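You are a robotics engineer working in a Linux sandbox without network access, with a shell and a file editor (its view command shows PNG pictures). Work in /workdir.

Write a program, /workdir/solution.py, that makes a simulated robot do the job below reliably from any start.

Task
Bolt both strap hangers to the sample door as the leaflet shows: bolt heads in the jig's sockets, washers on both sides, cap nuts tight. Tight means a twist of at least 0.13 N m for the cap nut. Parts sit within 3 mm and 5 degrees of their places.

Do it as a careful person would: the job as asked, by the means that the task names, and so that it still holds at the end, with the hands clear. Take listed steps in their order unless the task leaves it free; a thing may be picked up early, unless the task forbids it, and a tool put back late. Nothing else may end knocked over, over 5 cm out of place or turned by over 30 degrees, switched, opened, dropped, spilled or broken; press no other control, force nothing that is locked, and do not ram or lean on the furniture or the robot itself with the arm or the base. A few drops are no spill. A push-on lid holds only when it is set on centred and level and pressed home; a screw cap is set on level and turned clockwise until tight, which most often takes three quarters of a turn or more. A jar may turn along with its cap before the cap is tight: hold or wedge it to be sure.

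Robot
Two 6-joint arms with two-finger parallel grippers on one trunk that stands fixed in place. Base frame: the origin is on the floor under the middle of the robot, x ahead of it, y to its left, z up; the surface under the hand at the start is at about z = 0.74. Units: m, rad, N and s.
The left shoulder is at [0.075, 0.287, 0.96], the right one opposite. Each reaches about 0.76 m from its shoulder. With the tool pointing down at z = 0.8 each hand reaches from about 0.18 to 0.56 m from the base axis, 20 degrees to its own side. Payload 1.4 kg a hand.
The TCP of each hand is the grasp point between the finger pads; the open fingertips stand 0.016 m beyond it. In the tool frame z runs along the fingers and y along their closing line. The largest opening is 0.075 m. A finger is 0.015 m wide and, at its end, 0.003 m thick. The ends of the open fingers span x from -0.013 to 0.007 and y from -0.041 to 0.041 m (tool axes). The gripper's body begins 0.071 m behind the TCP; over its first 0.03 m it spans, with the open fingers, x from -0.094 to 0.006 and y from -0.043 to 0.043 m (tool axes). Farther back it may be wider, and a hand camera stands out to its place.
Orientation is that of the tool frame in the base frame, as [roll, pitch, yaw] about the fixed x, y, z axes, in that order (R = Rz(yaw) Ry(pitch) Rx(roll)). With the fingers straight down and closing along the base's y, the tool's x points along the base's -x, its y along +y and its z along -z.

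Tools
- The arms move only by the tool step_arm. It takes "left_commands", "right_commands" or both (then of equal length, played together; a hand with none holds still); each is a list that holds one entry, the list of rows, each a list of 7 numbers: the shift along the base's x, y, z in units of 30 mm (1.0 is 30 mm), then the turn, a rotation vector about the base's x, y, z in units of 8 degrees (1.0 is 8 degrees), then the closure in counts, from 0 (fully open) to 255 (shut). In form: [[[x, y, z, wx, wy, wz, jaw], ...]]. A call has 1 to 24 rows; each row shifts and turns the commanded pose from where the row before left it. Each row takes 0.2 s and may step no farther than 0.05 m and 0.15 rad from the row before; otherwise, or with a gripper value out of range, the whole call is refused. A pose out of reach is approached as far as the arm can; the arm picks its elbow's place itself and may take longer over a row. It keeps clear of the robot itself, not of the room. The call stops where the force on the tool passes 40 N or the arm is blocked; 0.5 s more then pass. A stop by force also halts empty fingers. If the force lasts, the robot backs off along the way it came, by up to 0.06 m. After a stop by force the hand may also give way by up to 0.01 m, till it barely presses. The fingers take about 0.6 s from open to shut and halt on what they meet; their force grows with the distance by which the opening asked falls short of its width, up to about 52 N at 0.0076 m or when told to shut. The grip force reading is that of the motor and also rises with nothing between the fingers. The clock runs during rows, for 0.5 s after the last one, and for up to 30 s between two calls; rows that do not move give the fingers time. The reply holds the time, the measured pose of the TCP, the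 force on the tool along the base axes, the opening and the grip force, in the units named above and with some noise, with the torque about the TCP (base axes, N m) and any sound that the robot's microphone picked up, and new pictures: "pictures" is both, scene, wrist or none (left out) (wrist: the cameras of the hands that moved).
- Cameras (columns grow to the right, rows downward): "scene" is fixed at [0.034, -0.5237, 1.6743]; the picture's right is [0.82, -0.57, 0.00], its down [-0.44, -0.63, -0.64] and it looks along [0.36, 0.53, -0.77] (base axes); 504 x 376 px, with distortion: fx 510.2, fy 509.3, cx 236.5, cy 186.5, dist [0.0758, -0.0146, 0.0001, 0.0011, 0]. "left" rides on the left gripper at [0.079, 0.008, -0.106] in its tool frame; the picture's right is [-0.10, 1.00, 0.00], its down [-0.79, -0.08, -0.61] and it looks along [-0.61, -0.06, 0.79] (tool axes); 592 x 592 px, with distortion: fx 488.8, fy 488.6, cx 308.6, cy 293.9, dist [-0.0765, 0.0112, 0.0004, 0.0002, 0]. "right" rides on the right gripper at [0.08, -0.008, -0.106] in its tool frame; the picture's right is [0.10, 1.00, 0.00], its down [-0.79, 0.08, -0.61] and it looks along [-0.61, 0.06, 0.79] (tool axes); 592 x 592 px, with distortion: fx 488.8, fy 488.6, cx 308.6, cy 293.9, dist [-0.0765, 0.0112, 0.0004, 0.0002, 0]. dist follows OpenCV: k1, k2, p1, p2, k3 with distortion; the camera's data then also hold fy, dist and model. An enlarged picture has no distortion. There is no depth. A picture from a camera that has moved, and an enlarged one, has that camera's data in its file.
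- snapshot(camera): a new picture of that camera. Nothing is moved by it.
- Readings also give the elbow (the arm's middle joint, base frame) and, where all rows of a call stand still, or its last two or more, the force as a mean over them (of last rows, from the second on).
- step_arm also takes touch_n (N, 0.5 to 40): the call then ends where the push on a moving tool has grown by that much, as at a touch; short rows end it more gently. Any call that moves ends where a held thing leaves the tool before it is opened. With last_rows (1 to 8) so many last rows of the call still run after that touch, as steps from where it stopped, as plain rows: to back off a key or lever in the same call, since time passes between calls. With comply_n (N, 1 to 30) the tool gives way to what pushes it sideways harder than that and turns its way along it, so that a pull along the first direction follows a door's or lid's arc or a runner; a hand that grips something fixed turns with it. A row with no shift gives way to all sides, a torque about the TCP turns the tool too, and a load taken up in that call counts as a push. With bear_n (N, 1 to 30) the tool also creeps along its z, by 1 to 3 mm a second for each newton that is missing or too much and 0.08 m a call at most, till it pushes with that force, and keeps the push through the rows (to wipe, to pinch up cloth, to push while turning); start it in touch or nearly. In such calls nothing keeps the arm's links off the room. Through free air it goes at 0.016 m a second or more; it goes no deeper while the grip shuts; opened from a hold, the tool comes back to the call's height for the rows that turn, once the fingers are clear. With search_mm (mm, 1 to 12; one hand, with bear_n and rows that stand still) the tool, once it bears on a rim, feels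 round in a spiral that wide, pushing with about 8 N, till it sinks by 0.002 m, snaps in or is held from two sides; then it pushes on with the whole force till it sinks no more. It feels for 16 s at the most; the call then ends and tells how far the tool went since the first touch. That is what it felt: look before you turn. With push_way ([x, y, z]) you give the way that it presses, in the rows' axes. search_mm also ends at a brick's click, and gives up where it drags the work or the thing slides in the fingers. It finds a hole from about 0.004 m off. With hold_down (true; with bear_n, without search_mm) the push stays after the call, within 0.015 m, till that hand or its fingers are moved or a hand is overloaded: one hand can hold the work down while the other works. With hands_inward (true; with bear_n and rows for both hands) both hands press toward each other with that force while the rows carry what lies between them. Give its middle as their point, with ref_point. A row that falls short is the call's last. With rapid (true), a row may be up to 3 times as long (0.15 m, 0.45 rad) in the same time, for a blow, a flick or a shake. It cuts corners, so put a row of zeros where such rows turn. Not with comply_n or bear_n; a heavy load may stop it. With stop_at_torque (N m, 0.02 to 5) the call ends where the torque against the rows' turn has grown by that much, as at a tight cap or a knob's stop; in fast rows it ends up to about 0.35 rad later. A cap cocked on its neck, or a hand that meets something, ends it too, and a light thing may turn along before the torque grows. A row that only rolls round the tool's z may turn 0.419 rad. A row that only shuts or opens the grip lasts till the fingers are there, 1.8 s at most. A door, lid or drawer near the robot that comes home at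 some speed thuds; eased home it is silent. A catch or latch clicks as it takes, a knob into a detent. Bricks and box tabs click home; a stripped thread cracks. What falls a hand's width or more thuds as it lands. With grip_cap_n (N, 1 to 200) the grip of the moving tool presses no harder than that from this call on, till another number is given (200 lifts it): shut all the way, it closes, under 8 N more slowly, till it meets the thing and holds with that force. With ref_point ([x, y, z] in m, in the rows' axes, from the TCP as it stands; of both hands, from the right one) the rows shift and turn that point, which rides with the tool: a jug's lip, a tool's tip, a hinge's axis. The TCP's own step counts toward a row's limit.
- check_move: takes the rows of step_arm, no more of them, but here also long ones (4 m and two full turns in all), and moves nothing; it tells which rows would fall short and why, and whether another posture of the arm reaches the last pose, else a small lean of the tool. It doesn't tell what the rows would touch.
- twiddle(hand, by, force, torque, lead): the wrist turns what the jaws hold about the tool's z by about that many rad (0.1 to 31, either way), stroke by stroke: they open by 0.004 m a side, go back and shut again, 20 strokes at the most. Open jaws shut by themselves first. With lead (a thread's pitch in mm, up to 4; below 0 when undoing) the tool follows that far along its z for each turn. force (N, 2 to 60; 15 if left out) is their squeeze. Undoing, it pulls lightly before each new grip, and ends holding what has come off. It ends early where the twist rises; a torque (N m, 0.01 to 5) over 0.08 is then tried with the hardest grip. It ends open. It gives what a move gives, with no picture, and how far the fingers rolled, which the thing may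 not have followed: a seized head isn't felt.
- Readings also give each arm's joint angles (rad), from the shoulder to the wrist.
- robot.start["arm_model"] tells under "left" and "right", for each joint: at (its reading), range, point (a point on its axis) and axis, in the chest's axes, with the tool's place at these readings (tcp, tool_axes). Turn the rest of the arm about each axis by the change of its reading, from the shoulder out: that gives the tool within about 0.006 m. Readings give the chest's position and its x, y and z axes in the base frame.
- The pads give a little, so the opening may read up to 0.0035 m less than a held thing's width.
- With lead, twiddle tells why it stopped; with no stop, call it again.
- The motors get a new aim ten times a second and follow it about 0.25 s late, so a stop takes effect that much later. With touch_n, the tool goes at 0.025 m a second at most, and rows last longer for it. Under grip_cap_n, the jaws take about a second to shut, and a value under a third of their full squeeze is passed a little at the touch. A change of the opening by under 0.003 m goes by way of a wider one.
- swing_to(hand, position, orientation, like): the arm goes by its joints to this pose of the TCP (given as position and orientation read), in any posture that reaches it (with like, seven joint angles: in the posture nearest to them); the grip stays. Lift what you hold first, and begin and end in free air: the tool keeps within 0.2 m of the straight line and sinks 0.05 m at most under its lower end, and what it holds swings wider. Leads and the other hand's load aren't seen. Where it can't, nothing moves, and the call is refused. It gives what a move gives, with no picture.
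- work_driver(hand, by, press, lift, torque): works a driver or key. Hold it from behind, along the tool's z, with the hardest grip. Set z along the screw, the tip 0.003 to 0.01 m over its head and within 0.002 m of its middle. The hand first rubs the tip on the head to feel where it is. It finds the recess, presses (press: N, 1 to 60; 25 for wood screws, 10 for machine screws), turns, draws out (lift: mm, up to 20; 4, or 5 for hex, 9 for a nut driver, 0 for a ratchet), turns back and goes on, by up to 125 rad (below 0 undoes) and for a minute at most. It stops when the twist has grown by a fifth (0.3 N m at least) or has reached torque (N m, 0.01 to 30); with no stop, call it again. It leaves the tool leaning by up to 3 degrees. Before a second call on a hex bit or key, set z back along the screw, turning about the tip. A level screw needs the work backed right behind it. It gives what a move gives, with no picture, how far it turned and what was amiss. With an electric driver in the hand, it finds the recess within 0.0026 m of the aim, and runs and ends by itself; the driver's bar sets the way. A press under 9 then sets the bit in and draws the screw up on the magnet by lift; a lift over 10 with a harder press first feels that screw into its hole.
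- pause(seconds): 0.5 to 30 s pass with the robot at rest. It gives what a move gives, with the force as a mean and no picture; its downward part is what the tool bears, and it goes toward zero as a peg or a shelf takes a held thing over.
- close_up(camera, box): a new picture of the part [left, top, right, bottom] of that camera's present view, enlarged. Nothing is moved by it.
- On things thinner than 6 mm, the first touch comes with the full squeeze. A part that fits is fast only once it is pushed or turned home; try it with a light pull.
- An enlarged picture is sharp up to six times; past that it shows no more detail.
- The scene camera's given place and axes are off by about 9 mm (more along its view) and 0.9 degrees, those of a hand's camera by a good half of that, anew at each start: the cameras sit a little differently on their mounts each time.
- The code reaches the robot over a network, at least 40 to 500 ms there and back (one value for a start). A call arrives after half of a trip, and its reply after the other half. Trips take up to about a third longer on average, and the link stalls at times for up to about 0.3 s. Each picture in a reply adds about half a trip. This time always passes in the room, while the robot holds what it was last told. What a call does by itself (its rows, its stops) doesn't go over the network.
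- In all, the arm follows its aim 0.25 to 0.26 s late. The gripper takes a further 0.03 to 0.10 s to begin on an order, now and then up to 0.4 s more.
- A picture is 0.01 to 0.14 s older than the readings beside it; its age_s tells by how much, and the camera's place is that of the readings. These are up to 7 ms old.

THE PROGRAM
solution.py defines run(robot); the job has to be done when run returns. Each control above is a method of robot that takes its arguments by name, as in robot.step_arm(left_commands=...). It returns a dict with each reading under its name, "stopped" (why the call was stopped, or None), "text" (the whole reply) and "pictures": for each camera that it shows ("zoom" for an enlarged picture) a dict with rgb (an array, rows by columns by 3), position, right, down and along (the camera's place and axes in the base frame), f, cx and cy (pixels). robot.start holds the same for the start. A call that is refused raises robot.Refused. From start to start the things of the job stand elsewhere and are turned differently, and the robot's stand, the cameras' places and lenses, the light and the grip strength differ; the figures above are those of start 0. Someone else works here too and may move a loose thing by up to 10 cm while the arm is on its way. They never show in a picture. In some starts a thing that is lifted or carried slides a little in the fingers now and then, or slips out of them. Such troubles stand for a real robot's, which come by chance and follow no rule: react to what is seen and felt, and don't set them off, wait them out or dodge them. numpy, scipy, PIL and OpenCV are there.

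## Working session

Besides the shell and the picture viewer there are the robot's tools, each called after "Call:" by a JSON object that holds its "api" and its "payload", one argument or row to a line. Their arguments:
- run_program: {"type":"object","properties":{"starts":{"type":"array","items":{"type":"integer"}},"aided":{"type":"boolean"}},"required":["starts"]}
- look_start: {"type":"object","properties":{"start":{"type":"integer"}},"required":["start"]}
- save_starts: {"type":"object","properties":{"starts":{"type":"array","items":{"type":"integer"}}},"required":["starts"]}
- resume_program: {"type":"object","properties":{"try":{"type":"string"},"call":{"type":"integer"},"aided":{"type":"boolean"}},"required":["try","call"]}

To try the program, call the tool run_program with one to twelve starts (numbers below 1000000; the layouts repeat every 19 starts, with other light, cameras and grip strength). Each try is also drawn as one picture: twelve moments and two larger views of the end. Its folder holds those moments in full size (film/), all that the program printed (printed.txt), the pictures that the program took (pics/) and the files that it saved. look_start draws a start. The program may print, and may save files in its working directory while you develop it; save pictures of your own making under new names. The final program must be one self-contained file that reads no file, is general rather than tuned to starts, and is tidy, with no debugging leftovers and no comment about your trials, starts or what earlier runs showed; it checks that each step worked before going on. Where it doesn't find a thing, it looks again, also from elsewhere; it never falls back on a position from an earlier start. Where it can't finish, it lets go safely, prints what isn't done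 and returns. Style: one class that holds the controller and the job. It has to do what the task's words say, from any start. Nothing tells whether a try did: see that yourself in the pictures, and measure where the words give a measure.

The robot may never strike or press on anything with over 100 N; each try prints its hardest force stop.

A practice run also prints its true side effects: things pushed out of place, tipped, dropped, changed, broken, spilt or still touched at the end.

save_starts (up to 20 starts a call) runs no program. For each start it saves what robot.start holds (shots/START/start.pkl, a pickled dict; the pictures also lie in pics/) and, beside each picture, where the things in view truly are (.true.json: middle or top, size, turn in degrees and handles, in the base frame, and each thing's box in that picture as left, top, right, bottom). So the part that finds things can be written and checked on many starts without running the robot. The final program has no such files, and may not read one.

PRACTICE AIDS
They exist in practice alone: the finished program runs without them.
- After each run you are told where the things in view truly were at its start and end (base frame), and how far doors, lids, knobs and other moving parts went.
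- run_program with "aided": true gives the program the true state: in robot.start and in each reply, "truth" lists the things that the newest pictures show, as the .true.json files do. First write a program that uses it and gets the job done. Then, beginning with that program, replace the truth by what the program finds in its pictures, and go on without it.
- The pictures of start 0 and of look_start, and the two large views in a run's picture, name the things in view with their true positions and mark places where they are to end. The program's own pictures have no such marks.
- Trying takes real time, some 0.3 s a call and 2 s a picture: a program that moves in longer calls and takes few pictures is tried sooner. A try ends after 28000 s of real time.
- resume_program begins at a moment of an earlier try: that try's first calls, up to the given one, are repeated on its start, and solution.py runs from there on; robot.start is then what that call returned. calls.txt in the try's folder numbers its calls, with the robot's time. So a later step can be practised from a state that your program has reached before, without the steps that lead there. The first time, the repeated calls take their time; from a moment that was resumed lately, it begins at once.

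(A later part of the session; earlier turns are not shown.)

```bash
cd /workdir && cat src/c_control.py
```

```text
class HangerJob:
    """The estimate of the scene, the control of both arms, and the job itself."""

    def __init__(self, robot):
        self.robot = robot
        self.covariance = np.zeros((0, 0))
        self.things = []
        self.left, self.right = self.new_arm("left", 1), self.new_arm("right", -1)
        self.overview = self.new_camera("scene", None, spread(7, 12, 0.7, 0.7))
        self.table = self.new_thing("table")
        self.assume(self.table, flat(z=TABLE_Z), np.zeros(6))
        self.jig, self.board, self.door = map(self.new_thing, ("jig", "board", "door"))
        self.hangers, self.bolts, self.washers, self.nuts = (
            [self.new_thing(kind) for _ in range(count)]
            for kind, count in (("hanger", 2), ("bolt", 4), ("washer", 8), ("nut", 4)))

    # ------------------------------------------------------------ the estimate

    def new_errors(self, spreads):
        first = len(self.covariance)
        self.covariance = np.pad(self.covariance, (0, len(spreads)))
        self.covariance[first:, first:] = np.diag(spreads ** 2)
        return slice(first, first + len(spreads))

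    def new_thing(self, kind, solids=()):
        thing = Record(slot=self.new_errors(np.zeros(6)), kind=kind, solids=SHAPES.get(kind, solids),
                       pose=None, holder=None, fitted=False)
        self.things.append(thing)
        return thing

    def new_camera(self, name, arm, spreads):
        camera = self.new_thing(name)
        camera.lens = read_picture(self.robot.start["pictures"][name])
        camera.mount = camera.lens.read
        if arm:
            model = self.robot.start["arm_model"][name]
            axes = Rotation.from_matrix(np.transpose(model["tool_axes"])).as_matrix()
            camera.mount = inverse(raised(pose(model["tcp"], axes), arm.base[2, 3])) @ camera.lens.read
        self.attach(camera, arm, camera.mount, spreads)
        return camera

    def new_arm(self, name, side):
        arm = Record(name=name, side=side, base=flat(0.06, 0.3 * side, 0.96), held=None, load=NO_LOAD,
                     slot=self.new_errors(ERROR_SPREADS), errors=np.zeros(len(ERROR_SPREADS)),
                     slack=np.zeros(6), stiction=np.zeros((2, 6)), opening=0.075, gap=0.075)
        arm.errors[SAG] = USUAL_SAG
        arm.joints = self.joints_in(self.robot.start, arm)
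        arm.aim = chain(arm.base, arm.joints)[0]
        arm.camera = self.new_camera(name, arm, spread(4.5, 5.5, 0.45, 0.45))
        arm.fingers = [self.new_thing("finger", finger(way)) for way in (-1, 1)]
        self.attach(self.new_thing("hand", HAND), arm, np.eye(4), np.zeros(6))
        self.set_fingers(arm)
        return arm

    def attach(self, thing, holder, T, spreads):
        """Gives a thing a pose on its holder, with an error of its own."""
        thing.pose, thing.holder = T, holder
        self.covariance[thing.slot] = self.covariance[:, thing.slot] = 0
        self.doubt(thing, spreads)

    def doubt(self, thing, spreads, pivot=(0, 0, 0)):
        about = twist_map(pose(pivot))
        self.covariance[thing.slot, thing.slot] += about * spreads ** 2 @ about.T

    def assume(self, thing, T, spreads, like=None, holder=None):
        """Takes a thing to be at T, as wrongly as another thing and by the spreads on top of that."""
        tool, tool_effect = self.locate_tool(holder)
        rows = twist_map(inverse(T)) @ ((self.locate(like)[1] if like else 0) - tool_effect)
        shared = rows @ self.covariance
        self.covariance[thing.slot], self.covariance[:, thing.slot] = shared, shared.T
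        self.covariance[thing.slot, thing.slot] = shared @ rows.T + np.diag(spreads ** 2)
        thing.pose, thing.holder = inverse(tool) @ T, holder

    def set_fingers(self, arm):
        for thing, way in zip(arm.fingers, (-1, 1)):
            self.attach(thing, arm, flat(y=way * arm.gap / 2), spread(0.25, 0.25, 0.25, 0.25))

    def true_chain(self, arm, joints):
        """Where the tool and the joints truly are, by the estimate, when the joints read so."""
        errors = arm.errors
        sag = errors[SAG] * gravity_torques(arm.base, joints, arm.load)
        tool, frames = chain(arm.base @ pose(*errors[BASE].reshape(2, 3)),
                             joints + arm.slack + errors[OFFSET] + errors[PLAY] + sag)
        return tool @ pose(*(errors[WRIST] + errors[DRIFT]).reshape(2, 3)), frames

    def locate_tool(self, arm):
        """The tool's pose and its motion for each error; the base frame's where there is no arm."""
        effect = np.zeros((6, len(self.covariance)))
        if arm is None:
            return np.eye(4), effect
        tool, frames = self.true_chain(arm, arm.joints)
        turns = jacobian(frames, np.zeros(3))
        effect[:, arm.slot] = np.c_[turns, turns, turns * gravity_torques(arm.base, arm.joints, arm.load),
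                                    twist_map(arm.base), twist_map(tool), twist_map(tool)]
        return tool, effect

    def locate(self, thing):
        tool, effect = self.locate_tool(thing.holder)
        effect[:, thing.slot] = twist_map(tool @ thing.pose)
        return tool @ thing.pose, effect

    def tool(self, arm):
        return self.true_chain(arm, arm.joints)[0]

    def where(self, thing):
        return self.tool(thing.holder) @ thing.pose if thing.holder else thing.pose

    def correct(self, change):
        for arm in (self.left, self.right):
            arm.errors = arm.errors + change[arm.slot]
        for thing in self.things:
            if thing.pose is not None:
                thing.pose = thing.pose @ pose(*change[thing.slot].reshape(2, 3))

    def belief(self):
        return (self.covariance.copy(), self.left.errors, self.right.errors,
                [(thing.pose, thing.holder) for thing in self.things])

    def restore(self, belief):
        self.covariance, self.left.errors, self.right.errors = belief[0].copy(), belief[1], belief[2]
        for thing, state in zip(self.things, belief[3]):
            thing.pose, thing.holder = state

    def age(self, arm, steps):
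        """Follows the joints' backlash through a motion, and forgets the errors that don't last."""
        for step in steps:
            arm.slack = np.clip(arm.slack - step, -BACKLASH, BACKLASH)
        travel = np.abs(steps).sum(0)
        kept = np.ones(len(ERROR_SPREADS))
        kept[PLAY] = np.exp(-(travel + 0.05 * travel.sum()) / (10 * MRAD))
        kept[DRIFT] = np.exp(-norm(travel) / 0.6)
        arm.errors = arm.errors * kept
        self.covariance[arm.slot] *= kept[:, None]
        self.covariance[:, arm.slot] *= kept
        self.covariance[arm.slot, arm.slot] += np.diag((1 - kept ** 2) * ERROR_SPREADS ** 2)

    # ------------------------------------------------------------ seeing

    def photograph(self, camera, point=None, width=None):
        """A picture, enlarged so that it shows that width around a point if one is given."""
        lens, zoom = camera.lens, 1
        if width:
            seen = apply(inverse(self.where(camera)), point)
            zoom = min(6, lens.size.min() * seen[2] / (width * lens.focal[0]))
        if zoom > 1.2:
            half = lens.size / zoom / 2
            middle = np.clip(project(lens, seen), half, lens.size - half)
            corners = [float(v) for v in np.r_[middle - half, middle + half]]
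            data = self.robot.close_up(camera=camera.kind, box=corners)["pictures"]["zoom"]
        else:
            data = self.robot.snapshot(camera=camera.kind)["pictures"][camera.kind]
        picture = read_picture(data)
        picture.camera, arm = camera, camera.holder
        if arm:
            arm.joints = refined(arm.base, arm.joints, picture.read @ inverse(camera.mount), 0.15 * MRAD)
        return picture

    def scene(self, camera, group=()):
        """All known things as the camera has them, those of the group first."""
        view = inverse(self.where(camera))
        others = [t for t in self.things if t.solids and t.pose is not None and t not in group]
        return bodies(view, [(thing, self.where(thing)) for thing in [*group, *others]], len(group))

    def match(self, picture, group, slack=25, needed=0.4):
        """Corrects the estimate by a group's edges if the needed share shows; gives the surplus, or 0."""
        before, camera = self.belief(), picture.camera
        marks = outline(picture, self.scene(camera, group))
        group = [thing for index, thing in enumerate(group) if (marks.owner == index).sum() >= 8]
        total = np.zeros(len(self.covariance))
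        for reach in (0, 8, 4):
            marks = outline(picture, self.scene(camera, group))
            if len(marks.owner) < 8:
                surplus = 0.0
                break
            view, view_effect = self.locate(camera)
            effect = np.concatenate([twist_map(inverse(view)) @ (self.locate(t)[1] - view_effect) for t in group])
            gain = self.covariance @ effect.T
            covariance = effect @ gain
            blocks = {i: slice(6 * i, 6 * i + 6) for i in np.unique(marks.owner)}
            for index, block in blocks.items():
                covariance[block, block] += match_limits(picture, marks.points[marks.owner == index])
            if reach:
                edges, widths = edge_candidates(picture, marks, reach), np.geomspace(reach / 2, reach / 6, 6)
            else:
                block = blocks[np.bincount(marks.owner).argmax()]
                motion = rough_match(picture, marks, covariance[block, block], slack)
                offsets = (marks.across * (marks.motion @ motion)).sum(1)[:, None]
                edges, widths = (offsets, np.ones_like(offsets)), (100, 20, 5, 2)
            pull, information, weights = fine_match(marks, *edges, covariance, effect @ total, widths)
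            self.correct(gain @ pull - total)
            total, surplus = gain @ pull, (weights - needed).sum()
            picture.marks, picture.weights = marks, weights  # DEV
        if surplus <= 0:
            self.restore(before)
            return 0.0
        self.covariance -= gain @ np.linalg.solve(np.eye(len(pull)) + information @ covariance, information @ gain.T)
        self.covariance = (self.covariance + self.covariance.T) / 2
        return surplus

    def take_bearings(self, picture, without=()):
        """Matches the hand's own fingers and all that stands still."""
        if picture.camera.holder:
            self.match(picture, picture.camera.holder.fingers)
        self.match(picture, [t for t in self.things if t.solids and t.pose is not None
                             and not t.holder and t not in without], slack=40, needed=0.3)

    def look(self, camera, *sought, at=None, width=None):
        """Takes a picture and tells whether each of the sought things is near where it should be."""
        picture = self.photograph(camera, at, width)
        self.take_bearings(picture, sought)
        return all([self.match(picture, [thing]) for thing in sought])

    def best_guess(self, picture, group, guesses, slack=8, needed=0.52):
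        """Keeps the guess, of several that each set the group's poses, that matches best."""
        before = best = self.belief()
        most = 0.0
        for guess in guesses:
            self.restore(before)
            guess()
            surplus = self.match(picture, group, slack, needed)
            if surplus > most:
                best, most = self.belief(), surplus
        self.restore(best)
        return most

    def likely_poses(self, picture, thing, centre, radius, lies, count=6):
        """The poses, each one of the lies shifted to near the centre, at which the picture looks most like the thing."""
        size = max(norm(piece.corners[:, :2]).max() for piece in thing.solids)
        cell, height = np.clip(size / 45, 1 * MM, 3 * MM), FACE_HEIGHTS[thing.kind] * MM
        view = inverse(self.where(picture.camera))

        def pixels_around(middle, half):
            steps = np.arange(-int(half / cell), int(half / cell) + 1) * cell
            points = middle + np.stack(np.broadcast_arrays(steps[:, None], steps, 0.0), -1)
            return points, project(picture, apply(view, points + height * UP))

        def drawn(scene, pixels):
            _, colour, owner = cast(scene, rays_through(picture, pixels.reshape(-1, 2)))
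            return colour.reshape(*pixels.shape[:2], 3), owner.reshape(pixels.shape[:2])

        points, pixels = pixels_around(centre, radius + size)
        valid = in_frame(picture, pixels) & (drawn([b for b in self.scene(picture.camera) if b.of_robot], pixels)[1] < 0)
        allowed = norm(points - centre) < radius
        if not (valid & allowed).any():
            return []
        middle = points[valid & allowed].mean(0)
        for other in self.things:
            if other.kind == thing.kind and other is not thing and other.pose is not None:
                allowed &= norm(points[..., :2] - self.where(other)[:2, 3]) > np.clip(size / 3, 15 * MM, None)
        image = relief(sample(cv2.GaussianBlur(picture.rgb, (0, 0), 1), pixels), valid, 0.3 * size / cell + 4)
        pixels, found = pixels_around(middle, 1.15 * size + 25 * MM)[1], []
        for lie in lies:
            T = shifted(lie, middle)
            placed = [(self.table, self.table.pose), (thing, T)] + [(t, T @ at) for t, at in self.riders(thing)]
            colour = drawn(bodies(view, placed), pixels)[0]
            pattern = relief(colour, np.ones(colour.shape[:2], bool), 0.3 * size / cell + 4)
            score = likeness(image, valid, cv2.GaussianBlur(pattern, (0, 0), 1)) * allowed
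            peaks = (score == cv2.dilate(score, np.ones((11, 11)))) & (score > 0.25)
            found += [(value, shifted(lie, point)) for value, point in zip(score[peaks], points[peaks])]
        poses = []
        for _, T in sorted(found, key=lambda item: -item[0]):
            if len(poses) < count and all(norm(T[:3, 3] - other[:3, 3]) > 6 * cell for other in poses):
                poses.append(T)
        return poses

    def riders(self, thing):
        """The parts that come on the board, and their places on it."""
        if thing is not self.board:
            return []
        places = ([(85, y, 8) for y in COLUMNS] + [(x, y, 21) for x, y in PEGS] + [(-85, y, 12) for y in COLUMNS])
        return [(part, flat(*np.array(place) * MM))
                for part, place in zip(self.bolts + self.washers + self.nuts, places)]

    def find(self, picture, thing, centre, radius, yaws, askew=0.0):
        """Searches a picture for a thing that lies on the bench within a radius of the centre."""
        def lay(T):
            self.assume(thing, T, spread(40, 0.15 + 3 * askew, 0.08 + askew, 10))
            for part, at in self.riders(thing):
                self.assume(part, T @ at, spread(0.5, 0.1, 0.2, 0.1), like=thing)

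        group = [thing] + [part for part, _ in self.riders(thing)]
        poses = [T for rest in RESTS.get(thing.kind, [np.eye(4)]) for T in self.likely_poses(
            picture, thing, np.r_[centre[:2], TABLE_Z], radius, [flat(yaw=yaw) @ rest for yaw in yaws])]
        return self.best_guess(picture, group, [partial(lay, T) for T in poses])

    # ------------------------------------------------------------ moving

    @staticmethod
    def joints_in(reply, arm):
        angles = np.array(reply[arm.name + "_joint angles"])[[0, 1, 3, 4, 5, 6]] - (0, 0, 0, 0, np.pi / 2, 0)
        joints = angles * np.array([-arm.side, 1, 1, 1, -arm.side, -arm.side])
        read = pose(reply[arm.name + "_position"],
                    Rotation.from_euler("xyz", reply[arm.name + "_orientation"]).as_matrix())
        return refined(arm.base, joints, read, 0.4 * MRAD)

    def friction(self, arm, joints):
        """The aim at which the joints rest with no push either way, and the lead that moves them."""
        torques = gravity_torques(arm.base, joints, arm.load)
        carried = torques - gravity_torques(arm.base, joints, NO_LOAD)
        return joints - DROOP_PER_LOAD * torques - carried / STIFFNESS, LEAD + LEAD_PER_LOAD * np.abs(torques)

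    def play(self, arm, aims, openings=None, steps=None, **options):
        """Sends the joints' aims, one a row, and takes in the readings."""
        rows = []
        for joints, opening in zip(aims, [arm.opening] * len(aims) if openings is None else openings):
            aim = chain(arm.base, joints)[0]
            row = difference(aim, arm.aim) / np.repeat([30 * MM, 8 * DEG], 3)
            rows.append([*map(float, row), float(np.clip(255 * (1 - opening / 0.075), 0, 255))])
            arm.aim, arm.aimed, arm.opening = aim, joints, opening
        for first in range(0, len(rows), 24):
            reply = self.robot.step_arm(**{arm.name + "_commands": [rows[first:first + 24]]}, rapid=True, **options)
            if reply["stopped"]:
                break
        joints, gap = self.joints_in(reply, arm), reply[arm.name + "_finger_gap"]
        self.age(arm, [joints - arm.joints] if steps is None else steps)
        arm.joints = joints
        if abs(gap - arm.gap) > 0.25 * MM:
            arm.gap = gap
            self.set_fingers(arm)
        if reply["stopped"]:
            arm.aim, arm.aimed = chain(arm.base, joints)[0], joints
            if "stop_at_torque" not in options:
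                raise RuntimeError(f"the {arm.name} arm was stopped: {reply['stopped']}")
        return reply

    def swing(self, arm, goal):
        """Goes to a pose as read; from then on the arm's aim is known exactly."""
        angles = Rotation.from_matrix(goal[:3, :3]).as_euler("xyz")
        reply = self.robot.swing_to(hand=arm.name, position=goal[:3, 3].tolist(), orientation=angles.tolist())
        joints = self.joints_in(reply, arm)
        self.age(arm, [joints - arm.joints])
        arm.joints, arm.aimed, arm.aim = joints, joints, goal
        return reply

    def solve(self, arm, goal, joints):
        for _ in range(25):
            moved = np.clip(joints + joint_step(*self.true_chain(arm, joints), goal), LOWEST, HIGHEST)
            if np.abs(moved - joints).max() < 0.1 * MRAD:
                break
            joints = moved
        return moved

    def follow(self, arm, poses, opening=None, **options):
        """Takes the tool through poses, a row each, with every joint's aim leading it by its friction."""
        path = [arm.joints]
        for goal in poses:
            joints = self.solve(arm, goal, path[-1])
            path += list(np.linspace(path[-1], joints, int(np.abs(joints - path[-1]).max() / 0.2) + 2)[1:])
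        steps, aims = np.diff(path, axis=0), []
        if opening is not None:
            arm.opening, aims = opening, [arm.aimed]
        for joints, step in zip(path[1:], steps):
            rest, lead = self.friction(arm, joints)
            aims.append(rest + lead * np.clip(step / (0.2 * MRAD), -1, 1))
        self.last_path = path  # DEV
        return self.play(arm, aims + [aims[-1], rest], steps=steps, **options)

    def move(self, arm, *goals, pace=1.0, **options):
        """Straight lines to each goal in turn, starting and ending softly."""
        poses = [self.tool(arm)]
        for goal in goals:
            start, way = poses[-1], difference(goal, poses[-1])
            rows = int(max(norm(way[:3]) / 0.035, norm(way[3:]) / 0.1) / pace) + 2
            poses += [advanced(start, way * share) for share in eased(rows)]
        return self.follow(arm, poses[1:], **options)

    def pulse(self, arm, turns):
        """Turns joints by a little: by a short push past their friction, or else by a held one."""
        rest, lead = self.friction(arm, arm.joints)
        before, ways, sizes = arm.joints, np.sign(turns), np.abs(turns)
        learnt = (ways > 0).astype(int), np.arange(6)
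        lead = lead + arm.stiction[learnt]
        short = sizes < 9 * MRAD
        push = ways * (lead + np.where(short, PULSE_START + sizes / PULSE_GAIN, sizes))
        held = [] if short.all() else [rest + np.where(short, 0, ways * (lead + sizes * k)) for k in (0.4, 0.8, 1)]
        self.play(arm, held + [rest + push, rest])
        lacking = np.clip(sizes - ways * (arm.joints - before), -3 * MRAD, 3 * MRAD)
        arm.stiction[learnt] += np.where(short & (sizes > 0), 0.25 * lacking / PULSE_GAIN, 0)
        arm.stiction = np.clip(arm.stiction, -8 * MRAD, 10 * MRAD)

    def sinking(self, arm, point):
        """How a point on the tool moves for each metre that the shoulder alone lowers it."""
        way = jacobian(self.true_chain(arm, arm.joints)[1], point)[:, 1]
        return way / -way[2]

    def trim(self, arm, on_tool, goal, tolerance, tries=10):
        """Pulses a pose on the tool to the line along which the shoulder would lower it to the goal."""
        for count in range(tries + 1):
            tool, frames = self.true_chain(arm, arm.joints)
            T = tool @ on_tool
            measure = np.eye(6)
            measure[:2, 2] = self.sinking(arm, T[:3, 3])[:2]
            measure /= tolerance[:, None]
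            miss = measure @ difference(goal, T)
            if max(norm(miss[:2]), np.abs(miss).max()) < 1 or count == tries:
                return count
            self.pulse(arm, cheapest_turns(measure @ jacobian(frames, T[:3, 3]), miss))

    def lower(self, arm, depth, plumb=False):
        """Lowers the tool by the shoulder, and the wrist if plumb; what it meets, it presses only lightly.

        Where the tool stays short, the push is tried a little harder. Gives how far it stayed short.
        """
        level = self.tool(arm)[2, 3] - depth
        for extra in np.array([0, 6, 12]) * MRAD:
            rest, lead = self.friction(arm, arm.joints)
            tool, frames = self.true_chain(arm, arm.joints)
            effect = (frames[0, :3, :3].T @ jacobian(frames, tool[:3, 3])[:3])[[0, 2]]
            turns = np.array([0, 1, 0, -plumb * effect[0, 1] / effect[0, 3], 0, 0])
            turns *= (level - tool[2, 3]) / (effect[1] @ turns)
            lead[1] += extra
            aims = [rest + np.sign(turns) * lead + turns * share for share in (0.3, 0.7, 1, 1)]
            self.play(arm, aims + [rest + turns])
            if self.tool(arm)[2, 3] < level + 1.8 * MM:
                break
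        return self.tool(arm)[2, 3] - level

    def set_jaws(self, arm, opening, rows=3, **options):
        """Moves the fingers, while the arm's aim comes round to what its load asks for."""
        aims = np.linspace(arm.aimed, self.friction(arm, arm.joints)[0], rows + 1)
        openings = np.linspace(arm.opening, opening, rows + 1)
        self.play(arm, [*aims[1:], aims[-1]], [*openings[1:], opening], **options)
```

```bash
cd /workdir && cat src/d_job.py
```

```text
    # ------------------------------------------------------------ reaching

    def bearing(self, arm, point):
        return np.arctan2(*(point - arm.base[:3, 3])[1::-1])

    def elbow_at(self, arm, goal):
        """How far the elbow is bent at a goal; 0 where the arm can't get there with room to spare."""
        joints = self.solve(arm, goal, np.array([self.bearing(arm, goal[:3, 3]), 0.8, 1.4, 0.3, 0, 0]))
        miss = difference(goal, self.true_chain(arm, joints)[0])
        return joints[2] if norm(miss) < 0.003 and (np.abs(joints) < HIGHEST - 0.05).all() else 0

    def lean_for(self, arm, point, yaw):
        """The least lean with which the arm grips at a point with its elbow well bent, or None."""
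        for lean in np.arange(15, 41, 3):
            if self.elbow_at(arm, grip_pose(point, yaw, lean * DEG)) > np.interp(lean, (27, 39), (1.1, 0.8)):
                return lean * DEG
        return None

    def travel(self, arm, goal, height=TRAVEL_Z):
        """Up, across and down to a goal."""
        start = self.tool(arm)
        if norm(difference(goal, start)[:2]) < 25 * MM:
            return self.move(arm, goal)
        self.move(arm, *[raised(T, height - T[2, 3]) for T in (start, goal) if T[2, 3] < height - 5 * MM], goal,
                  pace=0.5 if arm.load[0] else 1)

    def other(self, arm):
        return self.right if arm is self.left else self.left

    def park(self, arm):
        rest = grip_pose((0.27, 0.36 * arm.side, 0.95), 0, 0)
        if norm(difference(rest, self.tool(arm))[:3]) > 0.04:
            self.travel(arm, rest)

    # ------------------------------------------------------------ finding

    def survey(self):
        """Finds the jig, the board, the door and the hangers, from as many places as it takes."""
        for arm in (self.left, self.right):
            self.swing(arm, grip_pose((0.27, 0.36 * arm.side, 0.95), 0, 0))
        yaws = np.arange(-36, 37, 4) * DEG
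        wanted = [(self.board, (0.48, -0.2), 0), (self.jig, (0.55, 0.05), 0), (self.door, (0.46, 0.35), 0),
                  *[(hanger, (0.74, 0.35), np.pi / 2) for hanger in self.hangers]]
        views = [(self.right, 0.29, -0.22, 0), (self.right, 0.40, -0.03, 12), (self.left, 0.36, 0.35, 0),
                 (self.left, 0.50, 0.38, 10), (self.left, 0.42, 0.10, -8)]
        for arm, x, y, yaw in views:
            self.park(self.other(arm))
            self.travel(arm, grip_pose((x, y, 0.97), yaw * DEG, 10 * DEG))
            picture = self.photograph(arm.camera)
            self.take_bearings(picture)
            for thing, centre, heading in wanted:
                if thing.pose is None and norm(np.subtract(centre, (x + 0.15, y))) < 0.15:
                    self.find(picture, thing, centre, 0.18, heading + yaws)
        self.hangers.sort(key=lambda hanger: hanger.pose[0, 3])
        self.park(self.left)
        self.look(self.overview)

    def seek(self, thing, centre, yaws, askew=0.0):
        """Looks for a thing around a centre, from as many places as it takes."""
        thing.pose = thing.holder = None
        arm = self.left if centre[1] > 0.1 else self.right
        self.park(self.other(arm))
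        arm.opening = 0.075
        for aside in ((0, 0), (0, -0.08), (0, 0.08), (-0.08, 0), (0.08, 0)):
            outward = self.bearing(arm, np.r_[centre[:2], 0])
            x, y = np.add(centre[:2], aside) - 0.15 * np.array([np.cos(outward), np.sin(outward)])
            self.travel(arm, grip_pose((np.clip(x, 0.25, 0.5), np.clip(y, -0.4, 0.38), 0.97), outward, 10 * DEG))
            picture = self.photograph(arm.camera)
            self.take_bearings(picture)
            if self.find(picture, thing, centre, 0.15, yaws, askew):
                return
        raise RuntimeError(f"a {thing.kind} is not to be found")

    def regain(self, part):
        """Gets both hands clear after a setback, and finds the part again unless it is still held."""
        T = self.where(part)
        for arm in (self.left, self.right):
            if arm.held and arm.gap < GRIP_WIDTHS[part.kind] - 4 * MM:
                arm.held, arm.load = None, NO_LOAD
            if not arm.held:
                arm.opening = max(arm.opening, 40 * MM)
            self.move(arm, raised(self.tool(arm), max(TRAVEL_Z - self.tool(arm)[2, 3], 10 * MM)))
            self.swing(arm, arm.aim)
        if not (self.left.held or self.right.held):
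            self.seek(part, T[:3, 3], yaw_of(T) + np.arange(-48, 49, 4) * DEG, 2)

    def persist(self, part, action):
        for _ in range(4):
            try:
                return action()
            except RuntimeError as setback:
                self.note("SETBACK", setback)  # DEV
                self.regain(part)
        raise RuntimeError(f"a {part.kind} could not be fitted")

    # ------------------------------------------------------------ handling

    def seat(self, index, height):
        """A pose on the axis of one of the jig's sockets."""
        return self.where(self.jig) @ flat(*np.array(SOCKETS[index]) * MM, height)

    def grip_point(self, part, T=None):
        return apply(self.where(part) if T is None else T, np.array(GRIP_POINTS[part.kind]) * MM)

    def portray(self, arm, part, width):
        middle = apply(self.where(part), part.solids[-1].middle * 0.6)
        return self.photograph(arm.camera, middle, None if part.kind in LOADS else width)

    def inspect(self, arm, part, width=0.075):
        picture = self.portray(arm, part, width)
        self.take_bearings(picture, [part])
        return self.match(picture, [part])

    def pick(self, arm, part, yaw, lean):
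        def grip(height=0.0):
            point = self.grip_point(part)
            return advanced(grip_pose((*point[:2], max(point[2], TABLE_Z)), yaw, lean),
                            -height * self.sinking(arm, point))

        width = GRIP_WIDTHS[part.kind]
        arm.opening = width + 16 * MM
        self.park(self.other(arm))
        self.travel(arm, raised(grip(), 40 * MM))
        self.doubt(part, spread(0.5, 0.05, 0.1, 0))
        if not self.inspect(arm, part, 0.14):
            raise RuntimeError(f"a {part.kind} is not where it was")
        if part.kind == "nut":
            self.measure_flats(arm, part)
            yaw += wrap(yaw_of(self.where(part)) - yaw, 60 * DEG)
        self.move(arm, grip(8 * MM))
        for _ in range(3):
            self.inspect(arm, part)
            if not self.trim(arm, np.eye(4), grip(7 * MM), spread(1, 3.5, 2, 2)):
                break
        if self.grip_point(part)[2] < TABLE_Z:
            self.lower(arm, self.tool(arm)[2, 3] - grip()[2, 3] + 2 * MM)
        else:
            self.lower(arm, self.tool(arm)[2, 3] - grip()[2, 3])
            self.trim(arm, np.eye(4), grip(), spread(1.5, 2, 3, 3))
        self.set_jaws(arm, width - (12 if part.kind in LOADS else 5) * MM, rows=5)
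        self.assume(part, self.where(part), spread(0.7, 0.15, 1.5, 2), like=part, holder=arm)
        part.pose[1, 3] -= self.grip_point(part, part.pose)[1]
        self.hold(arm, part)
        if arm.gap < width - 4 * MM:
            raise RuntimeError(f"a {part.kind} is not in the hand")
        self.inspect(arm, part)
        self.move(arm, raised(self.tool(arm), 30 * MM), pace=0.25)
        if part.kind == "bolt":
            self.doubt(part, spread(0.05, 2, 0.3, 0))
            self.measure_flats(arm, part)

    def check_hold(self, arm, width=0.075):
        """Sees where the held part is; it may have slid down in the fingers, or out of them."""
        part = arm.held
        picture = self.portray(arm, part, width)
        self.take_bearings(picture)
        for spreads, slack in ((spread(0.05, 1.5, 0.3, 0.2), 25), (spread(0.5, 5, 4, 2), 60)):
            self.doubt(part, spreads, self.grip_point(part, np.eye(4)))
            if arm.gap > GRIP_WIDTHS[part.kind] - 4 * MM and self.match(picture, [part], slack):
                return
        raise RuntimeError(f"a {part.kind} is not in the hand")

    @staticmethod
    def hold(arm, part):
        weight, centre = LOADS.get(part.kind, NO_LOAD)
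        arm.held, arm.load = part, (weight, apply(part.pose, centre))

    def measure_flats(self, arm, part):
        """Finds how a six-sided part is turned about its axis."""
        def twist(angle):
            self.assume(part, self.where(part) @ flat(yaw=angle), spread(0.1, 0.05, 0.1, 6), like=part, holder=part.holder)

        picture = self.photograph(arm.camera, apply(self.where(part), 12 * MM * UP), 0.06)
        self.take_bearings(picture, [part])
        return self.best_guess(picture, [part], [partial(twist, a) for a in np.arange(-24, 25, 12) * DEG], 25, 0.4)

    def line_up(self, arm, target, tolerance, watch=None, clearance=5 * MM):
        """Brings the held part to just over a target, a function that gives the part's pose there."""
        def hover(height):
            return advanced(target(), -height * self.sinking(arm, target()[:3, 3]))

        part = arm.held
        self.move(arm, hover(clearance + MM) @ inverse(part.pose))
        for count in range(8):
            self.check_hold(arm)
            if watch:
                watch()
            if not self.trim(arm, part.pose, hover(clearance), tolerance * (1 + 0.1 * count)):
                return

    def carry(self, arm, T, height=TRAVEL_Z):
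        part = arm.held
        self.travel(arm, T @ inverse(part.pose), height)
        self.check_hold(arm, 0.16)

    def thread_on(self, arm, target, tolerance, depth, watch=None):
        """Lowers the held part through the target until it has gone in; where it catches, tries anew."""
        for _ in range(5):
            self.line_up(arm, target, tolerance, watch)
            self.lower_to(arm, target()[2, 3] - depth - 2.5 * MM)
            self.check_hold(arm)
            T = self.where(arm.held)
            self.note("sunk", difference(T, target()) / spread(1, 1, 1, 1))  # DEV
            height = T[2, 3] - target()[2, 3]
            if height < -depth:
                return
            if not watch:
                # One camera tells distance poorly; the height at which the part caught tells it better.
                sight = T[:3, 3] - self.where(arm.camera)[:3, 3]
                shift = -sight / sight[2] * np.clip(0.7 * height, -MM, MM)
                arm.held.pose = inverse(self.tool(arm)) @ shifted(T, shift)
        raise RuntimeError(f"a {arm.held.kind} does not go into its place")

    def let_go(self, arm, T, spreads, like):
        """Opens the hand, takes the part to settle at T, and lifts the hand clear."""
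        part, arm.load = arm.held, NO_LOAD
        if part.kind in LOADS:
            self.set_jaws(arm, arm.opening)
        self.set_jaws(arm, GRIP_WIDTHS[part.kind] + 14 * MM, rows=5)
        self.assume(part, T, spreads, like=like)
        arm.held = None
        self.move(arm, raised(self.tool(arm), 25 * MM), pace=0.4)
        T0 = inverse(self.where(self.jig)) @ T  # DEV
        seen = self.inspect(arm, part, 0.09)
        self.note("RESULT", part.kind, seen > 0, difference(inverse(self.where(self.jig)) @ self.where(part), T0) / spread(1, 1, 1, 1))  # DEV
        return seen

    def lower_to(self, arm, height):
        self.lower(arm, self.where(arm.held)[2, 3] - height)

    def facing(self, arm, T, period=None):
        """The turn of T about its z, by whole periods if given, that has the holding hand point outward."""
        tool = T @ inverse(arm.held.pose)
        off = wrap(self.bearing(arm, T[:3, 3]) - np.arctan2(-tool[0, 1], tool[1, 1]))
        return off - wrap(off, period) if period else off

    def take(self, arm, part, T, swing=0.0):
        """Picks a part up with a lean that also serves at T."""
        if arm.held is part:
            return
        points = [self.grip_point(part), self.grip_point(part, T)]
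        yaws = [yaw_of(self.where(part)), yaw_of(T)] if part.kind in LOADS else [self.bearing(arm, p) for p in points]
        leans = [self.lean_for(arm, point, yaw + swing) for point, yaw in zip(points, yaws)]
        self.pick(arm, part, yaws[0], max(leans[0], leans[1] + tilt_of(self.where(part)) - tilt_of(T)))

    def pass_over(self, arm, part, T):
        """Sets a part down on the bench where the other hand can take it."""
        self.take(arm, part, T)
        if part.kind not in LOADS:
            T = T @ flat(yaw=self.facing(arm, T))
        self.carry(arm, raised(T, 12 * MM))
        self.trim(arm, part.pose, raised(T, 10 * MM), spread(8, 6, 2, 10))
        self.lower_to(arm, T[2, 3] - 2 * MM)
        self.inspect(arm, part)  # DEV
        self.let_go(arm, shifted(T, difference(self.where(part), T)[:3] * (1, 1, 0)), spread(2.5, 0.1, 0.2, 3), None)

    def fit(self, part, index, height):
        arm = self.right if index < 2 else self.left
        point = self.grip_point(part)
        if (self.lean_for(arm, point, self.bearing(arm, point) + 30 * DEG * (part.kind == "nut")) or 9) > 37 * DEG:
            self.pass_over(self.right, part, flat(0.345, 0.03, TABLE_Z))
        entry = SOCKET_RIM - 0.5 * MM if part.kind == "bolt" else BOLT_TIP - 1.2 * MM
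        self.take(arm, part, self.seat(index, entry), 0 if part.kind == "washer" else 30 * DEG)
        yaw = self.facing(arm, self.seat(index, entry), 60 * DEG if part.kind == "bolt" else None)
        if part.kind == "nut":
            yaw += 30 * DEG

        def target():
            T = self.seat(index, entry) @ flat(yaw=yaw)
            return T if part.kind == "bolt" else pose(apply(self.where(self.bolts[index]), (entry - SOCKET_FLOOR) * UP), T[:3, :3])

        self.carry(arm, raised(target(), 25 * MM))
        if part.kind == "bolt":
            self.thread_on(arm, target, spread(0.6, 2, 2, 2), 1.8 * MM)
            return self.let_go(arm, self.seat(index, height) @ flat(yaw=yaw), spread(0.3, 0.1, 0.2, 3), self.jig)
        if part.kind == "washer":
            self.thread_on(arm, target, spread(0.45, 2, 4, 10), 1.5 * MM)
            return self.let_go(arm, self.seat(index, height) @ flat(yaw=yaw), spread(0.7, 0.3, 1, 0), self.jig)
        self.line_up(arm, target, spread(0.45, 2, 3, 10), clearance=4 * MM)
        self.lower_to(arm, target()[2, 3] - 2 * MM)
        self.check_hold(arm)
        self.note("sunk", difference(self.where(part), target()) / spread(1, 1, 1, 1))  # DEV
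        self.screw_down(arm, index)

    def screw_down(self, arm, index):
        """Turns the held nut down, a sixth of a turn with each stroke, until it is tight."""
        def sweep(start, end, rows, press=0.0):
            point = self.grip_point(nut) - press * UP
            return [grip_pose(point, outward + (start + (end - start) * share) * DEG, lean) for share in eased(rows)]

        nut, lean = arm.held, np.pi - tilt_of(self.tool(arm))
        outward = self.bearing(arm, self.seat(index, 0)[:3, 3])
        level = flat(*self.where(nut)[:3, 3], outward + 30 * DEG)
        self.assume(nut, level, spread(0.3, 0.5, 1, 3), like=nut)
        arm.held = None
        for count in range(60):
            rows = 10 if count < 4 or count > 33 else 6
            reply = self.follow(arm, sweep(30, -30, rows, 2 * MM), 13 * MM, stop_at_torque=0.2)
            self.note("STROKE", count, reply[arm.name + "_torque"], reply[arm.name + "_wrist_force"], "gap %.1f" % (arm.gap / MM), reply["stopped"])  # DEV
            if reply["stopped"] and count > 20:
                break
            nut.pose = raised(nut.pose, -PITCH / 6)
            self.follow(arm, sweep(-30, 30, rows), 36 * MM)
            if count % 4 == 0:
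                self.doubt(nut, spread(0.1, 0.6, 0.1, 3))
                seen = self.inspect(arm, nut, 0.1)
                self.note("NUT", count, seen > 0, difference(self.where(nut), self.seat(index, WASHER_TOP))[:3] / MM)  # DEV
        self.tighten(arm, nut)  # DEV
        self.set_jaws(arm, 36 * MM)
        self.move(arm, raised(self.tool(arm), 40 * MM), pace=0.4)
        self.swing(arm, arm.aim)
        self.inspect(arm, nut, 0.1)

    def set_down(self, arm, target, tolerance, watch):
        """Lowers a part that is on the bolts to its target, step by step and keeping it in line."""
        part = arm.held
        for _ in range(8):
            height = self.where(part)[2, 3] - target()[2, 3]
            self.trim(arm, part.pose, raised(target(), height), tolerance, 4)
            if height < 9 * MM:
                break
            self.lower(arm, min(9 * MM, height - 5 * MM), plumb=True)
            self.inspect(arm, part)
            watch()
        self.lower(arm, self.where(part)[2, 3] - target()[2, 3] + 4 * MM, plumb=True)
        watch()  # DEV

    def fit_door(self):
        def at(height):
            return self.where(self.jig) @ flat(-45 * MM, 0, height)

        def watch():
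            self.look(self.right.camera, door)
            self.look(self.overview, door, at=at(BOLT_TIP)[:3, 3] + (0.04, 0, 0), width=0.33)

        arm, door = self.left, self.door
        self.take(arm, door, at(BOLT_TIP))
        self.carry(arm, at(BOLT_TIP + 25 * MM), 0.89)
        self.right.opening = 0.075
        self.travel(self.right, grip_pose(apply(at(0), (-0.02, -0.21, 0.10)), 55 * DEG, 28 * DEG))
        watch()
        self.thread_on(arm, lambda: at(BOLT_TIP - 11 * MM), spread(0.6, 2, 0.6, 0.25), 4 * MM, watch)
        self.set_down(arm, lambda: at(DOOR_SEAT), spread(0.9, 4, 1.2, 0.45), watch)
        self.let_go(arm, at(DOOR_SEAT), spread(1, 0.5, 0.3, 0.5), self.jig)
        watch()

    def fit_hanger(self, hanger, arm):
        def at(height):
            return self.where(self.jig) @ flat(0, arm.side * 100 * MM, height)

        def watch():
            self.look(helper.camera, hanger, at=at(BOLT_TIP)[:3, 3] + (0.04, 0, 0), width=0.22)

        helper = self.other(arm)
        self.fetch(hanger, flat(0.54, 0.29, TABLE_Z, 75 * DEG) @ ON_WHEEL)
        if arm is self.right:
            self.pass_over(self.left, hanger, flat(0.29, -0.01, TABLE_Z, 55 * DEG) @ ON_WHEEL)
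        self.take(arm, hanger, at(BOLT_TIP))
        self.carry(arm, at(BOLT_TIP + 30 * MM))
        helper.opening = 0.075
        self.travel(helper, grip_pose(apply(at(0), (-0.06, helper.side * 0.2, 0.13)), arm.side * 65 * DEG, 25 * DEG))
        watch()
        self.thread_on(arm, lambda: at(BOLT_TIP - 1.2 * MM), spread(0.5, 2, 1.2, 0.6), 3 * MM, watch)
        self.set_down(arm, lambda: at(DOOR_TOP), spread(0.9, 4, 2, 1.5), watch)
        self.let_go(arm, at(DOOR_TOP), spread(1, 0.5, 0.3, 1), self.jig)
        watch()

    def fetch(self, hanger, T):
        """Pinches a hanger's strap from the side, which reaches farther, and lays it down at T."""
        def pinch(at, back=0.0):
            tool = at @ pose(np.array([40, 0, 2.2]) * MM, (20 * DEG, 0, 0)) @ on_strap
            return shifted(tool, back * at[:3, 1])

        arm = self.left
        on_strap = pose((0, 11 * MM, 0), np.array([[-1, 0, 0], [0, 0, -1], [0, -1, 0.0]]))
        arm.opening = 24 * MM
        self.park(self.right)
        self.travel(arm, raised(pinch(self.where(hanger), 45 * MM), 20 * MM))
        self.look(arm.camera, hanger)
        self.move(arm, pinch(self.where(hanger), 32 * MM))
        self.look(arm.camera, hanger)
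        self.trim(arm, np.eye(4), pinch(self.where(hanger), 32 * MM), spread(3, 1.5, 2, 2))
        self.move(arm, pinch(self.where(hanger)), pace=0.3)
        self.look(arm.camera, hanger)
        self.trim(arm, np.eye(4), pinch(self.where(hanger)), spread(4, 2, 3, 3), 3)
        grip = inverse(self.where(hanger)) @ self.tool(arm)
        self.attach(hanger, arm, inverse(pose((*grip[:2, 3], 2.2 * MM), on_strap[:3, :3])), spread(3, 0.5, 1.5, 4))
        self.hold(arm, hanger)
        self.set_jaws(arm, 0, rows=8)
        self.look(arm.camera)  # DEV
        self.move(arm, raised(self.tool(arm), 40 * MM), pace=0.3)
        self.look(arm.camera)  # DEV
        self.travel(arm, raised(pinch(T), 25 * MM), 0.81)
        self.look(arm.camera)
        self.move(arm, raised(pinch(T), 6 * MM), pace=0.3)
        self.look(arm.camera)  # DEV
        arm.load = NO_LOAD
        self.set_jaws(arm, 14 * MM, rows=3)
        arm.opening, arm.held = 22 * MM, None
        self.assume(hanger, T, spread(8, 0.3, 0.5, 6))
        self.move(arm, pinch(T))
        self.photograph(arm.camera)  # DEV
        self.move(arm, pinch(T, 40 * MM), raised(pinch(T, 45 * MM), 40 * MM), pace=0.4)
        arm.opening = 0.075
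        self.travel(arm, grip_pose(apply(T, (0.03, 0, 0)) + 0.11 * UP, yaw_of(T), 10 * DEG))
        picture = self.photograph(arm.camera)
        self.take_bearings(picture, [hanger])
        self.find(picture, hanger, T[:2, 3], 0.05, yaw_of(T) + np.arange(-20, 21, 4) * DEG)
        self.note("LAID", difference(self.where(hanger), T) / spread(1, 1, 1, 1))  # DEV


def run(robot):
    HangerJob(robot).work()
```

```bash
cd /workdir && cat src/dev.py; cat src/scenario.py; cat dev/ed.py; ls dev runs; df -h . | tail -1
```

```text
import os, pickle, time, traceback
cv2.setNumThreads(1)
np.set_printoptions(precision=2, suppress=True, linewidth=200)
try:
    import threadpoolctl; threadpoolctl.threadpool_limits(1)
except Exception:
    pass


def overlay(picture, drawn, s=1.5):
    im = cv2.resize((255 * (np.clip(picture.rgb, 0, 255) / 255) ** 0.65).astype(np.uint8)[:, :, ::-1], None, fx=s, fy=s, interpolation=cv2.INTER_CUBIC)
    for marks, weights in drawn:
        for p, w in zip(marks.pixels, weights):
            cv2.circle(im, tuple(np.round(((p + .5) * s - .5) * 16).astype(int).tolist()), 22, (0, 255, 0) if w > .5 else (0, 0, 255), -1, cv2.LINE_AA, 4)
    return im if picture.camera.holder is None else im[::-1, ::-1]


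class Dev(HangerJob):
    quiet = False

    def __init__(self, robot):
        self.calls, self.clock, self.moves, self.shown, self.truth = 0, 0.0, [], None, []
        os.makedirs('ov', exist_ok=True)
        super().__init__(robot)

    def note(self, *a):
        with open('log.txt', 'a') as f:
            print('%d %.0fs' % (self.calls, self.clock), *a, file=f)

    def __getstate__(self):
        return {k: v for k, v in vars(self).items() if k not in ('robot', 'moves', 'shown')}

    def checkpoint(self, name):
        pickle.dump(self.__getstate__(), open('ck_%s.pkl' % name, 'wb')); self.note('CHECKPOINT', name)
        pickle.dump(self.moves, open('moves.pkl', 'wb'))

    def flush(self):
        if self.shown is not None:
            p = self.shown
            drawn = []
            sc = self.scene(p.camera, [t for t in self.things if t.solids and t.pose is not None and (t.holder is None or t.holder is p.camera.holder or t.kind not in ('finger',))])
            m = outline(p, sc)
            if len(m.owner):
                o, st = edge_candidates(p, m, 4)
                drawn = [(m, ((np.abs(o) < np.maximum(1.5, 0.2 * m.scale)[:, None]) & (st > .3)).any(1))]
            cv2.imwrite('ov/%04d.jpg' % p.number, overlay(p, drawn))
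            self.note('  pic', p.number, p.camera.kind, 'f%.0f' % p.focal[0], ' '.join(p.results))
            self.shown = None

    def photograph(self, camera, point=None, width=None):
        self.flush()
        p = super().photograph(camera, point, width)
        self.calls += 1
        p.number, p.results = self.calls, []
        rgb, p.rgb = p.rgb, np.clip(p.rgb + .5, 0, 255).astype(np.uint8)
        pickle.dump((self.__getstate__(), p), open('ov/%04d.pkl' % p.number, 'wb'))
        p.rgb = rgb
        self.shown = p
        return p

    def match(self, picture, group, *a, **k):
        before = inverse(self.where(picture.camera)) @ self.where(group[0]) if group else None
        picture.weights = np.zeros(1)
        share = super().match(picture, group, *a, **k)
        text = '%s:%.2f' % (group[0].kind if group else '-', picture.weights.mean())
        if len(group) == 1 and share:
            text += str(difference(inverse(self.where(picture.camera)) @ self.where(group[0]), before)[:3].round(4) / MM).replace(' ', ',').replace(',,', ',')
        if not share:
            text += '(no)'
        picture.results.append(text)
        return share

    def play(self, arm, aims, openings=None, steps=None, **options):
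        self.flush()
        before = arm.joints
        self.calls += (len(aims) + 23) // 24
        kind = traceback.extract_stack(limit=2)[0].name
        reply = super().play(arm, aims, openings, steps, **options)
        self.clock = reply['clock']
        self.moves.append(dict(call=self.calls, arm=arm.name, kind=kind, before=before, aims=np.array(aims), after=arm.joints, load=arm.load,
                               path=np.array(self.last_path) if kind == 'follow' else None, turns=getattr(self, 'turns', None), gap=arm.gap,
                               force=reply[arm.name + '_wrist_force'], torque=reply[arm.name + '_torque'], grip=reply[arm.name + '_finger_force']))
        extra = [l for l in reply['text'].split('\n') if any(w in l.lower() for w in ('sound', 'thud', 'click', 'crack', 'heard'))]
        if kind == 'follow':
            self.note('  move', arm.name, len(aims), 'miss mrad', (arm.joints - self.last_path[-1]) / MRAD, 'mm', difference(chain(arm.base, arm.joints)[0], chain(arm.base, self.last_path[-1])[0])[:3] / MM, *extra)
        elif kind == 'pulse':
            self.note('  pulse', np.round(self.turns / MRAD, 1), '->', np.round((arm.joints - before) / MRAD, 1), *extra)
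        else:
            self.note(' ', kind, np.round((arm.joints - before) / MRAD, 1), 'gap %.1f' % (arm.gap / MM), 'grip', reply[arm.name + '_finger_force'], *extra)
        return reply

    def swing(self, arm, goal):
        self.flush(); self.calls += 1
        r = super().swing(arm, goal)
        self.note('swing', arm.name, difference(chain(arm.base, arm.joints)[0], goal) / MM, r['stopped'])
        return r

    def pulse(self, arm, turns):
        self.turns = turns
        super().pulse(arm, turns)

    def trim(self, arm, on_tool, goal, tolerance, *a, **k):
        first = difference(goal, self.tool(arm) @ on_tool) / spread(1, 1, 1, 1)
        n = super().trim(arm, on_tool, goal, tolerance, *a, **k)
        self.note(' trim', n, np.round(first, 1), '->', np.round(difference(goal, self.tool(arm) @ on_tool) / spread(1, 1, 1, 1), 1))
        return n

    def lower(self, arm, depth, *a, **k):
        z = self.tool(arm)[2, 3]
        super().lower(arm, depth, *a, **k)
        self.note(' lower %.1f got %.1f' % (depth / MM, (z - self.tool(arm)[2, 3]) / MM))

    def pick(self, arm, part, *a, **k):
        self.note('PICK', arm.name, part.kind, self.where(part)[:3, 3] / MM, [round(v / DEG) for v in a if isinstance(v, float)])
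        super().pick(arm, part, *a, **k)
        self.note(' in hand', part.pose[:3, 3] / MM, 'tilt %.1f' % (tilt_of(self.where(part)) / DEG))

    def tighten(self, arm, nut):
        self.photograph(arm.camera, self.grip_point(nut), .1)
        self.set_jaws(arm, 0)
        T, p, q0 = self.tool(arm), self.grip_point(nut), arm.joints
        for k in range(1, 14):
            goal = pose(p) @ flat(yaw=-2.5 * k * DEG) @ pose(-p) @ T
            r = self.follow(arm, [goal])
            lag = self.friction(arm, self.last_path[-1])[0] - self.friction(arm, arm.joints)[0]
            w = np.linalg.solve(jacobian(self.true_chain(arm, arm.joints)[1], p).T, STIFFNESS * lag)
            self.note('TIGHT', k, 'turned %.1f' % (difference(self.tool(arm), T)[5] / DEG), 'wrench', w, r[arm.name + '_torque'], 'gap %.1f' % (arm.gap / MM), r[arm.name + '_finger_force'])
            if w[5] < -self.limit: break
        self.photograph(arm.camera, self.grip_point(nut), .1)

    def report(self):
        for t in [self.jig, self.board, self.door, *self.hangers]:
            self.note(t.kind, None if t.pose is None else (self.where(t)[:3, 3] / MM, round(yaw_of(self.where(t)) / DEG, 1)))
        for arm in (self.left, self.right):
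            self.note(arm.name, 'offset', arm.errors[OFFSET] / MRAD, 'sag', arm.errors[SAG] / MRAD, 'base', arm.errors[BASE] / MM, 'mount', difference(arm.camera.pose, arm.camera.mount) / MM)


def run(robot):
    start = int(os.getcwd().rstrip('/').split('start')[-1].split('_')[0])
    job = Dev(robot)
    t0 = time.time()
    space = dict(globals())
    exec(open('/workdir/src/scenario.py').read(), space)
    try:
        space['scenario'](job, start)
    except Exception:
        job.note('FAILED', traceback.format_exc()); print(traceback.format_exc()[-100:])
    job.flush(); job.report(); job.checkpoint('end')
    print('calls', job.calls, 'clock', job.clock, 'real %.0f' % (time.time() - t0), 'cpu %.0f' % time.process_time())

def scenario(job, start):
    job.survey(); job.flush(); job.report()
    for parts in (job.bolts, job.washers, job.nuts):
        parts.sort(key=lambda p: -norm(p.pose[:2, 3] - job.left.base[:2, 3]))
    job.washers = [job.washers[i] for i in (0, 1, 6, 7, 2, 3, 4, 5)]
    def fit(part, *a): job.persist(part, lambda: job.fit(part, *a))
    if start in (0, 3, 12):
        a, door = job.left, job.door
        home = flat(.44, .345, TABLE_Z)
        def trip():
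            job.take(a, door, home)
            for dx, dz in ((0, .06), (.04, .02), (-.04, .06), (0, .02)) * 2:
                before = door.pose
                job.move(a, shifted(home, (dx, 0, dz)) @ inverse(door.pose), pace=.5)
                job.check_hold(a); job.note('SLID', difference(job.where(door), job.tool(a) @ before) / spread(1, 1, 1, 1), a.gap)
            job.lower_to(a, .738); job.let_go(a, job.where(door), spread(3, 3, 2, 2), None)
        for k in range(14):
            GRIP_POINTS['door'] = (0, 0, (42, 28)[k % 2]); job.note('GRIP', GRIP_POINTS['door'])
            job.persist(door, trip)
        return
    for i in range(4): fit(job.bolts[i], i, SOCKET_FLOOR)
    job.checkpoint('bolts')
    for i in range(4): fit(job.washers[i], i, HEAD_TOP)
    job.checkpoint('washers')
    job.persist(job.door, job.fit_door)
    job.checkpoint('door')
    job.persist(job.hangers[0], lambda: job.fit_hanger(job.hangers[0], job.right))
    job.persist(job.hangers[1], lambda: job.fit_hanger(job.hangers[1], job.left))
    job.checkpoint('hangers')
    for i in range(4): fit(job.washers[4 + i], i, STRAP_TOP)
    job.checkpoint('top')
    for i in range(4):
        job.limit = (.45, .6, .45, 2)[i]
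        fit(job.nuts[i], i, 0)
    job.park(job.left); job.park(job.right)
def sub(f,a,b,n=1):
    s=open(f).read(); assert a in s,(f,a); open(f,'w').write(s.replace(a,b) if n==0 else s.replace(a,b,n))
def method(f,name,text):
    """replace method/function `name` (up to the next def/decorator/section comment at the same indent)"""
    import re
    s=open(f).read(); m=re.search(r'^( *)(@staticmethod\n *)?def %s\('%name,s,re.M); assert m,name
    ind=m.group(1); e=re.compile(r'^(%s|)(def |@|# ---|class |[A-Z_]+ = )'%ind,re.M).search(s,m.end())
    end=e.start() if e else len(s); old=s[m.start():end]; tail=old[len(old.rstrip('\n')):]
    open(f,'w').write(s[:m.start()]+(text.strip('\n')+tail if text else '')+s[end:])
a='/workdir/src/a_geo.py'; b='/workdir/src/b_model.py'; c='/workdir/src/c_control.py'; d='/workdir/src/d_job.py'
dev:
an1.py
an2.py
an3.py
an4.py
an5.py
ba0.py
ba1.py
ba2.py
ba3.py
ba4.py
ed.py
f1.py
f2.py
f3.py
f4.py
f5.py
f6.py
f7.py
f8.py
geo.py
hyst.py
job.py
kin.py
layout.py
load.py
mock.py
ov.py
plot.py
pshapes.py
shapes.py
sheet.py
simple.py
sysid.py
sysid2.py
t1.py
t2.py
t3.py
t4.py
t5.py
t6.py
zc.py

runs:
002_start1
003_start7
005_start35
006_start1
006_start2
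006_start3
007_start4
007_start5
008_start12
008_start7
009_start0
009_start1
009_start2
009_start3
010_start0
010_start1
010_start2
011_start1
011_start2
011_start3
012_start0
012_start1
012_start12
012_start2
012_start3
013_start0
013_start1
013_start12
013_start2
014_start0
014_start12
014_start2
014_start5
015_start0
015_start1
015_start12
015_start2
015_start3
016_start0
016_start1
016_start12
016_start20
016_start21
016_start22
016_start23
016_start24
016_start25
016_start3
/dev/vda        252G   40G   42G  49% /
```

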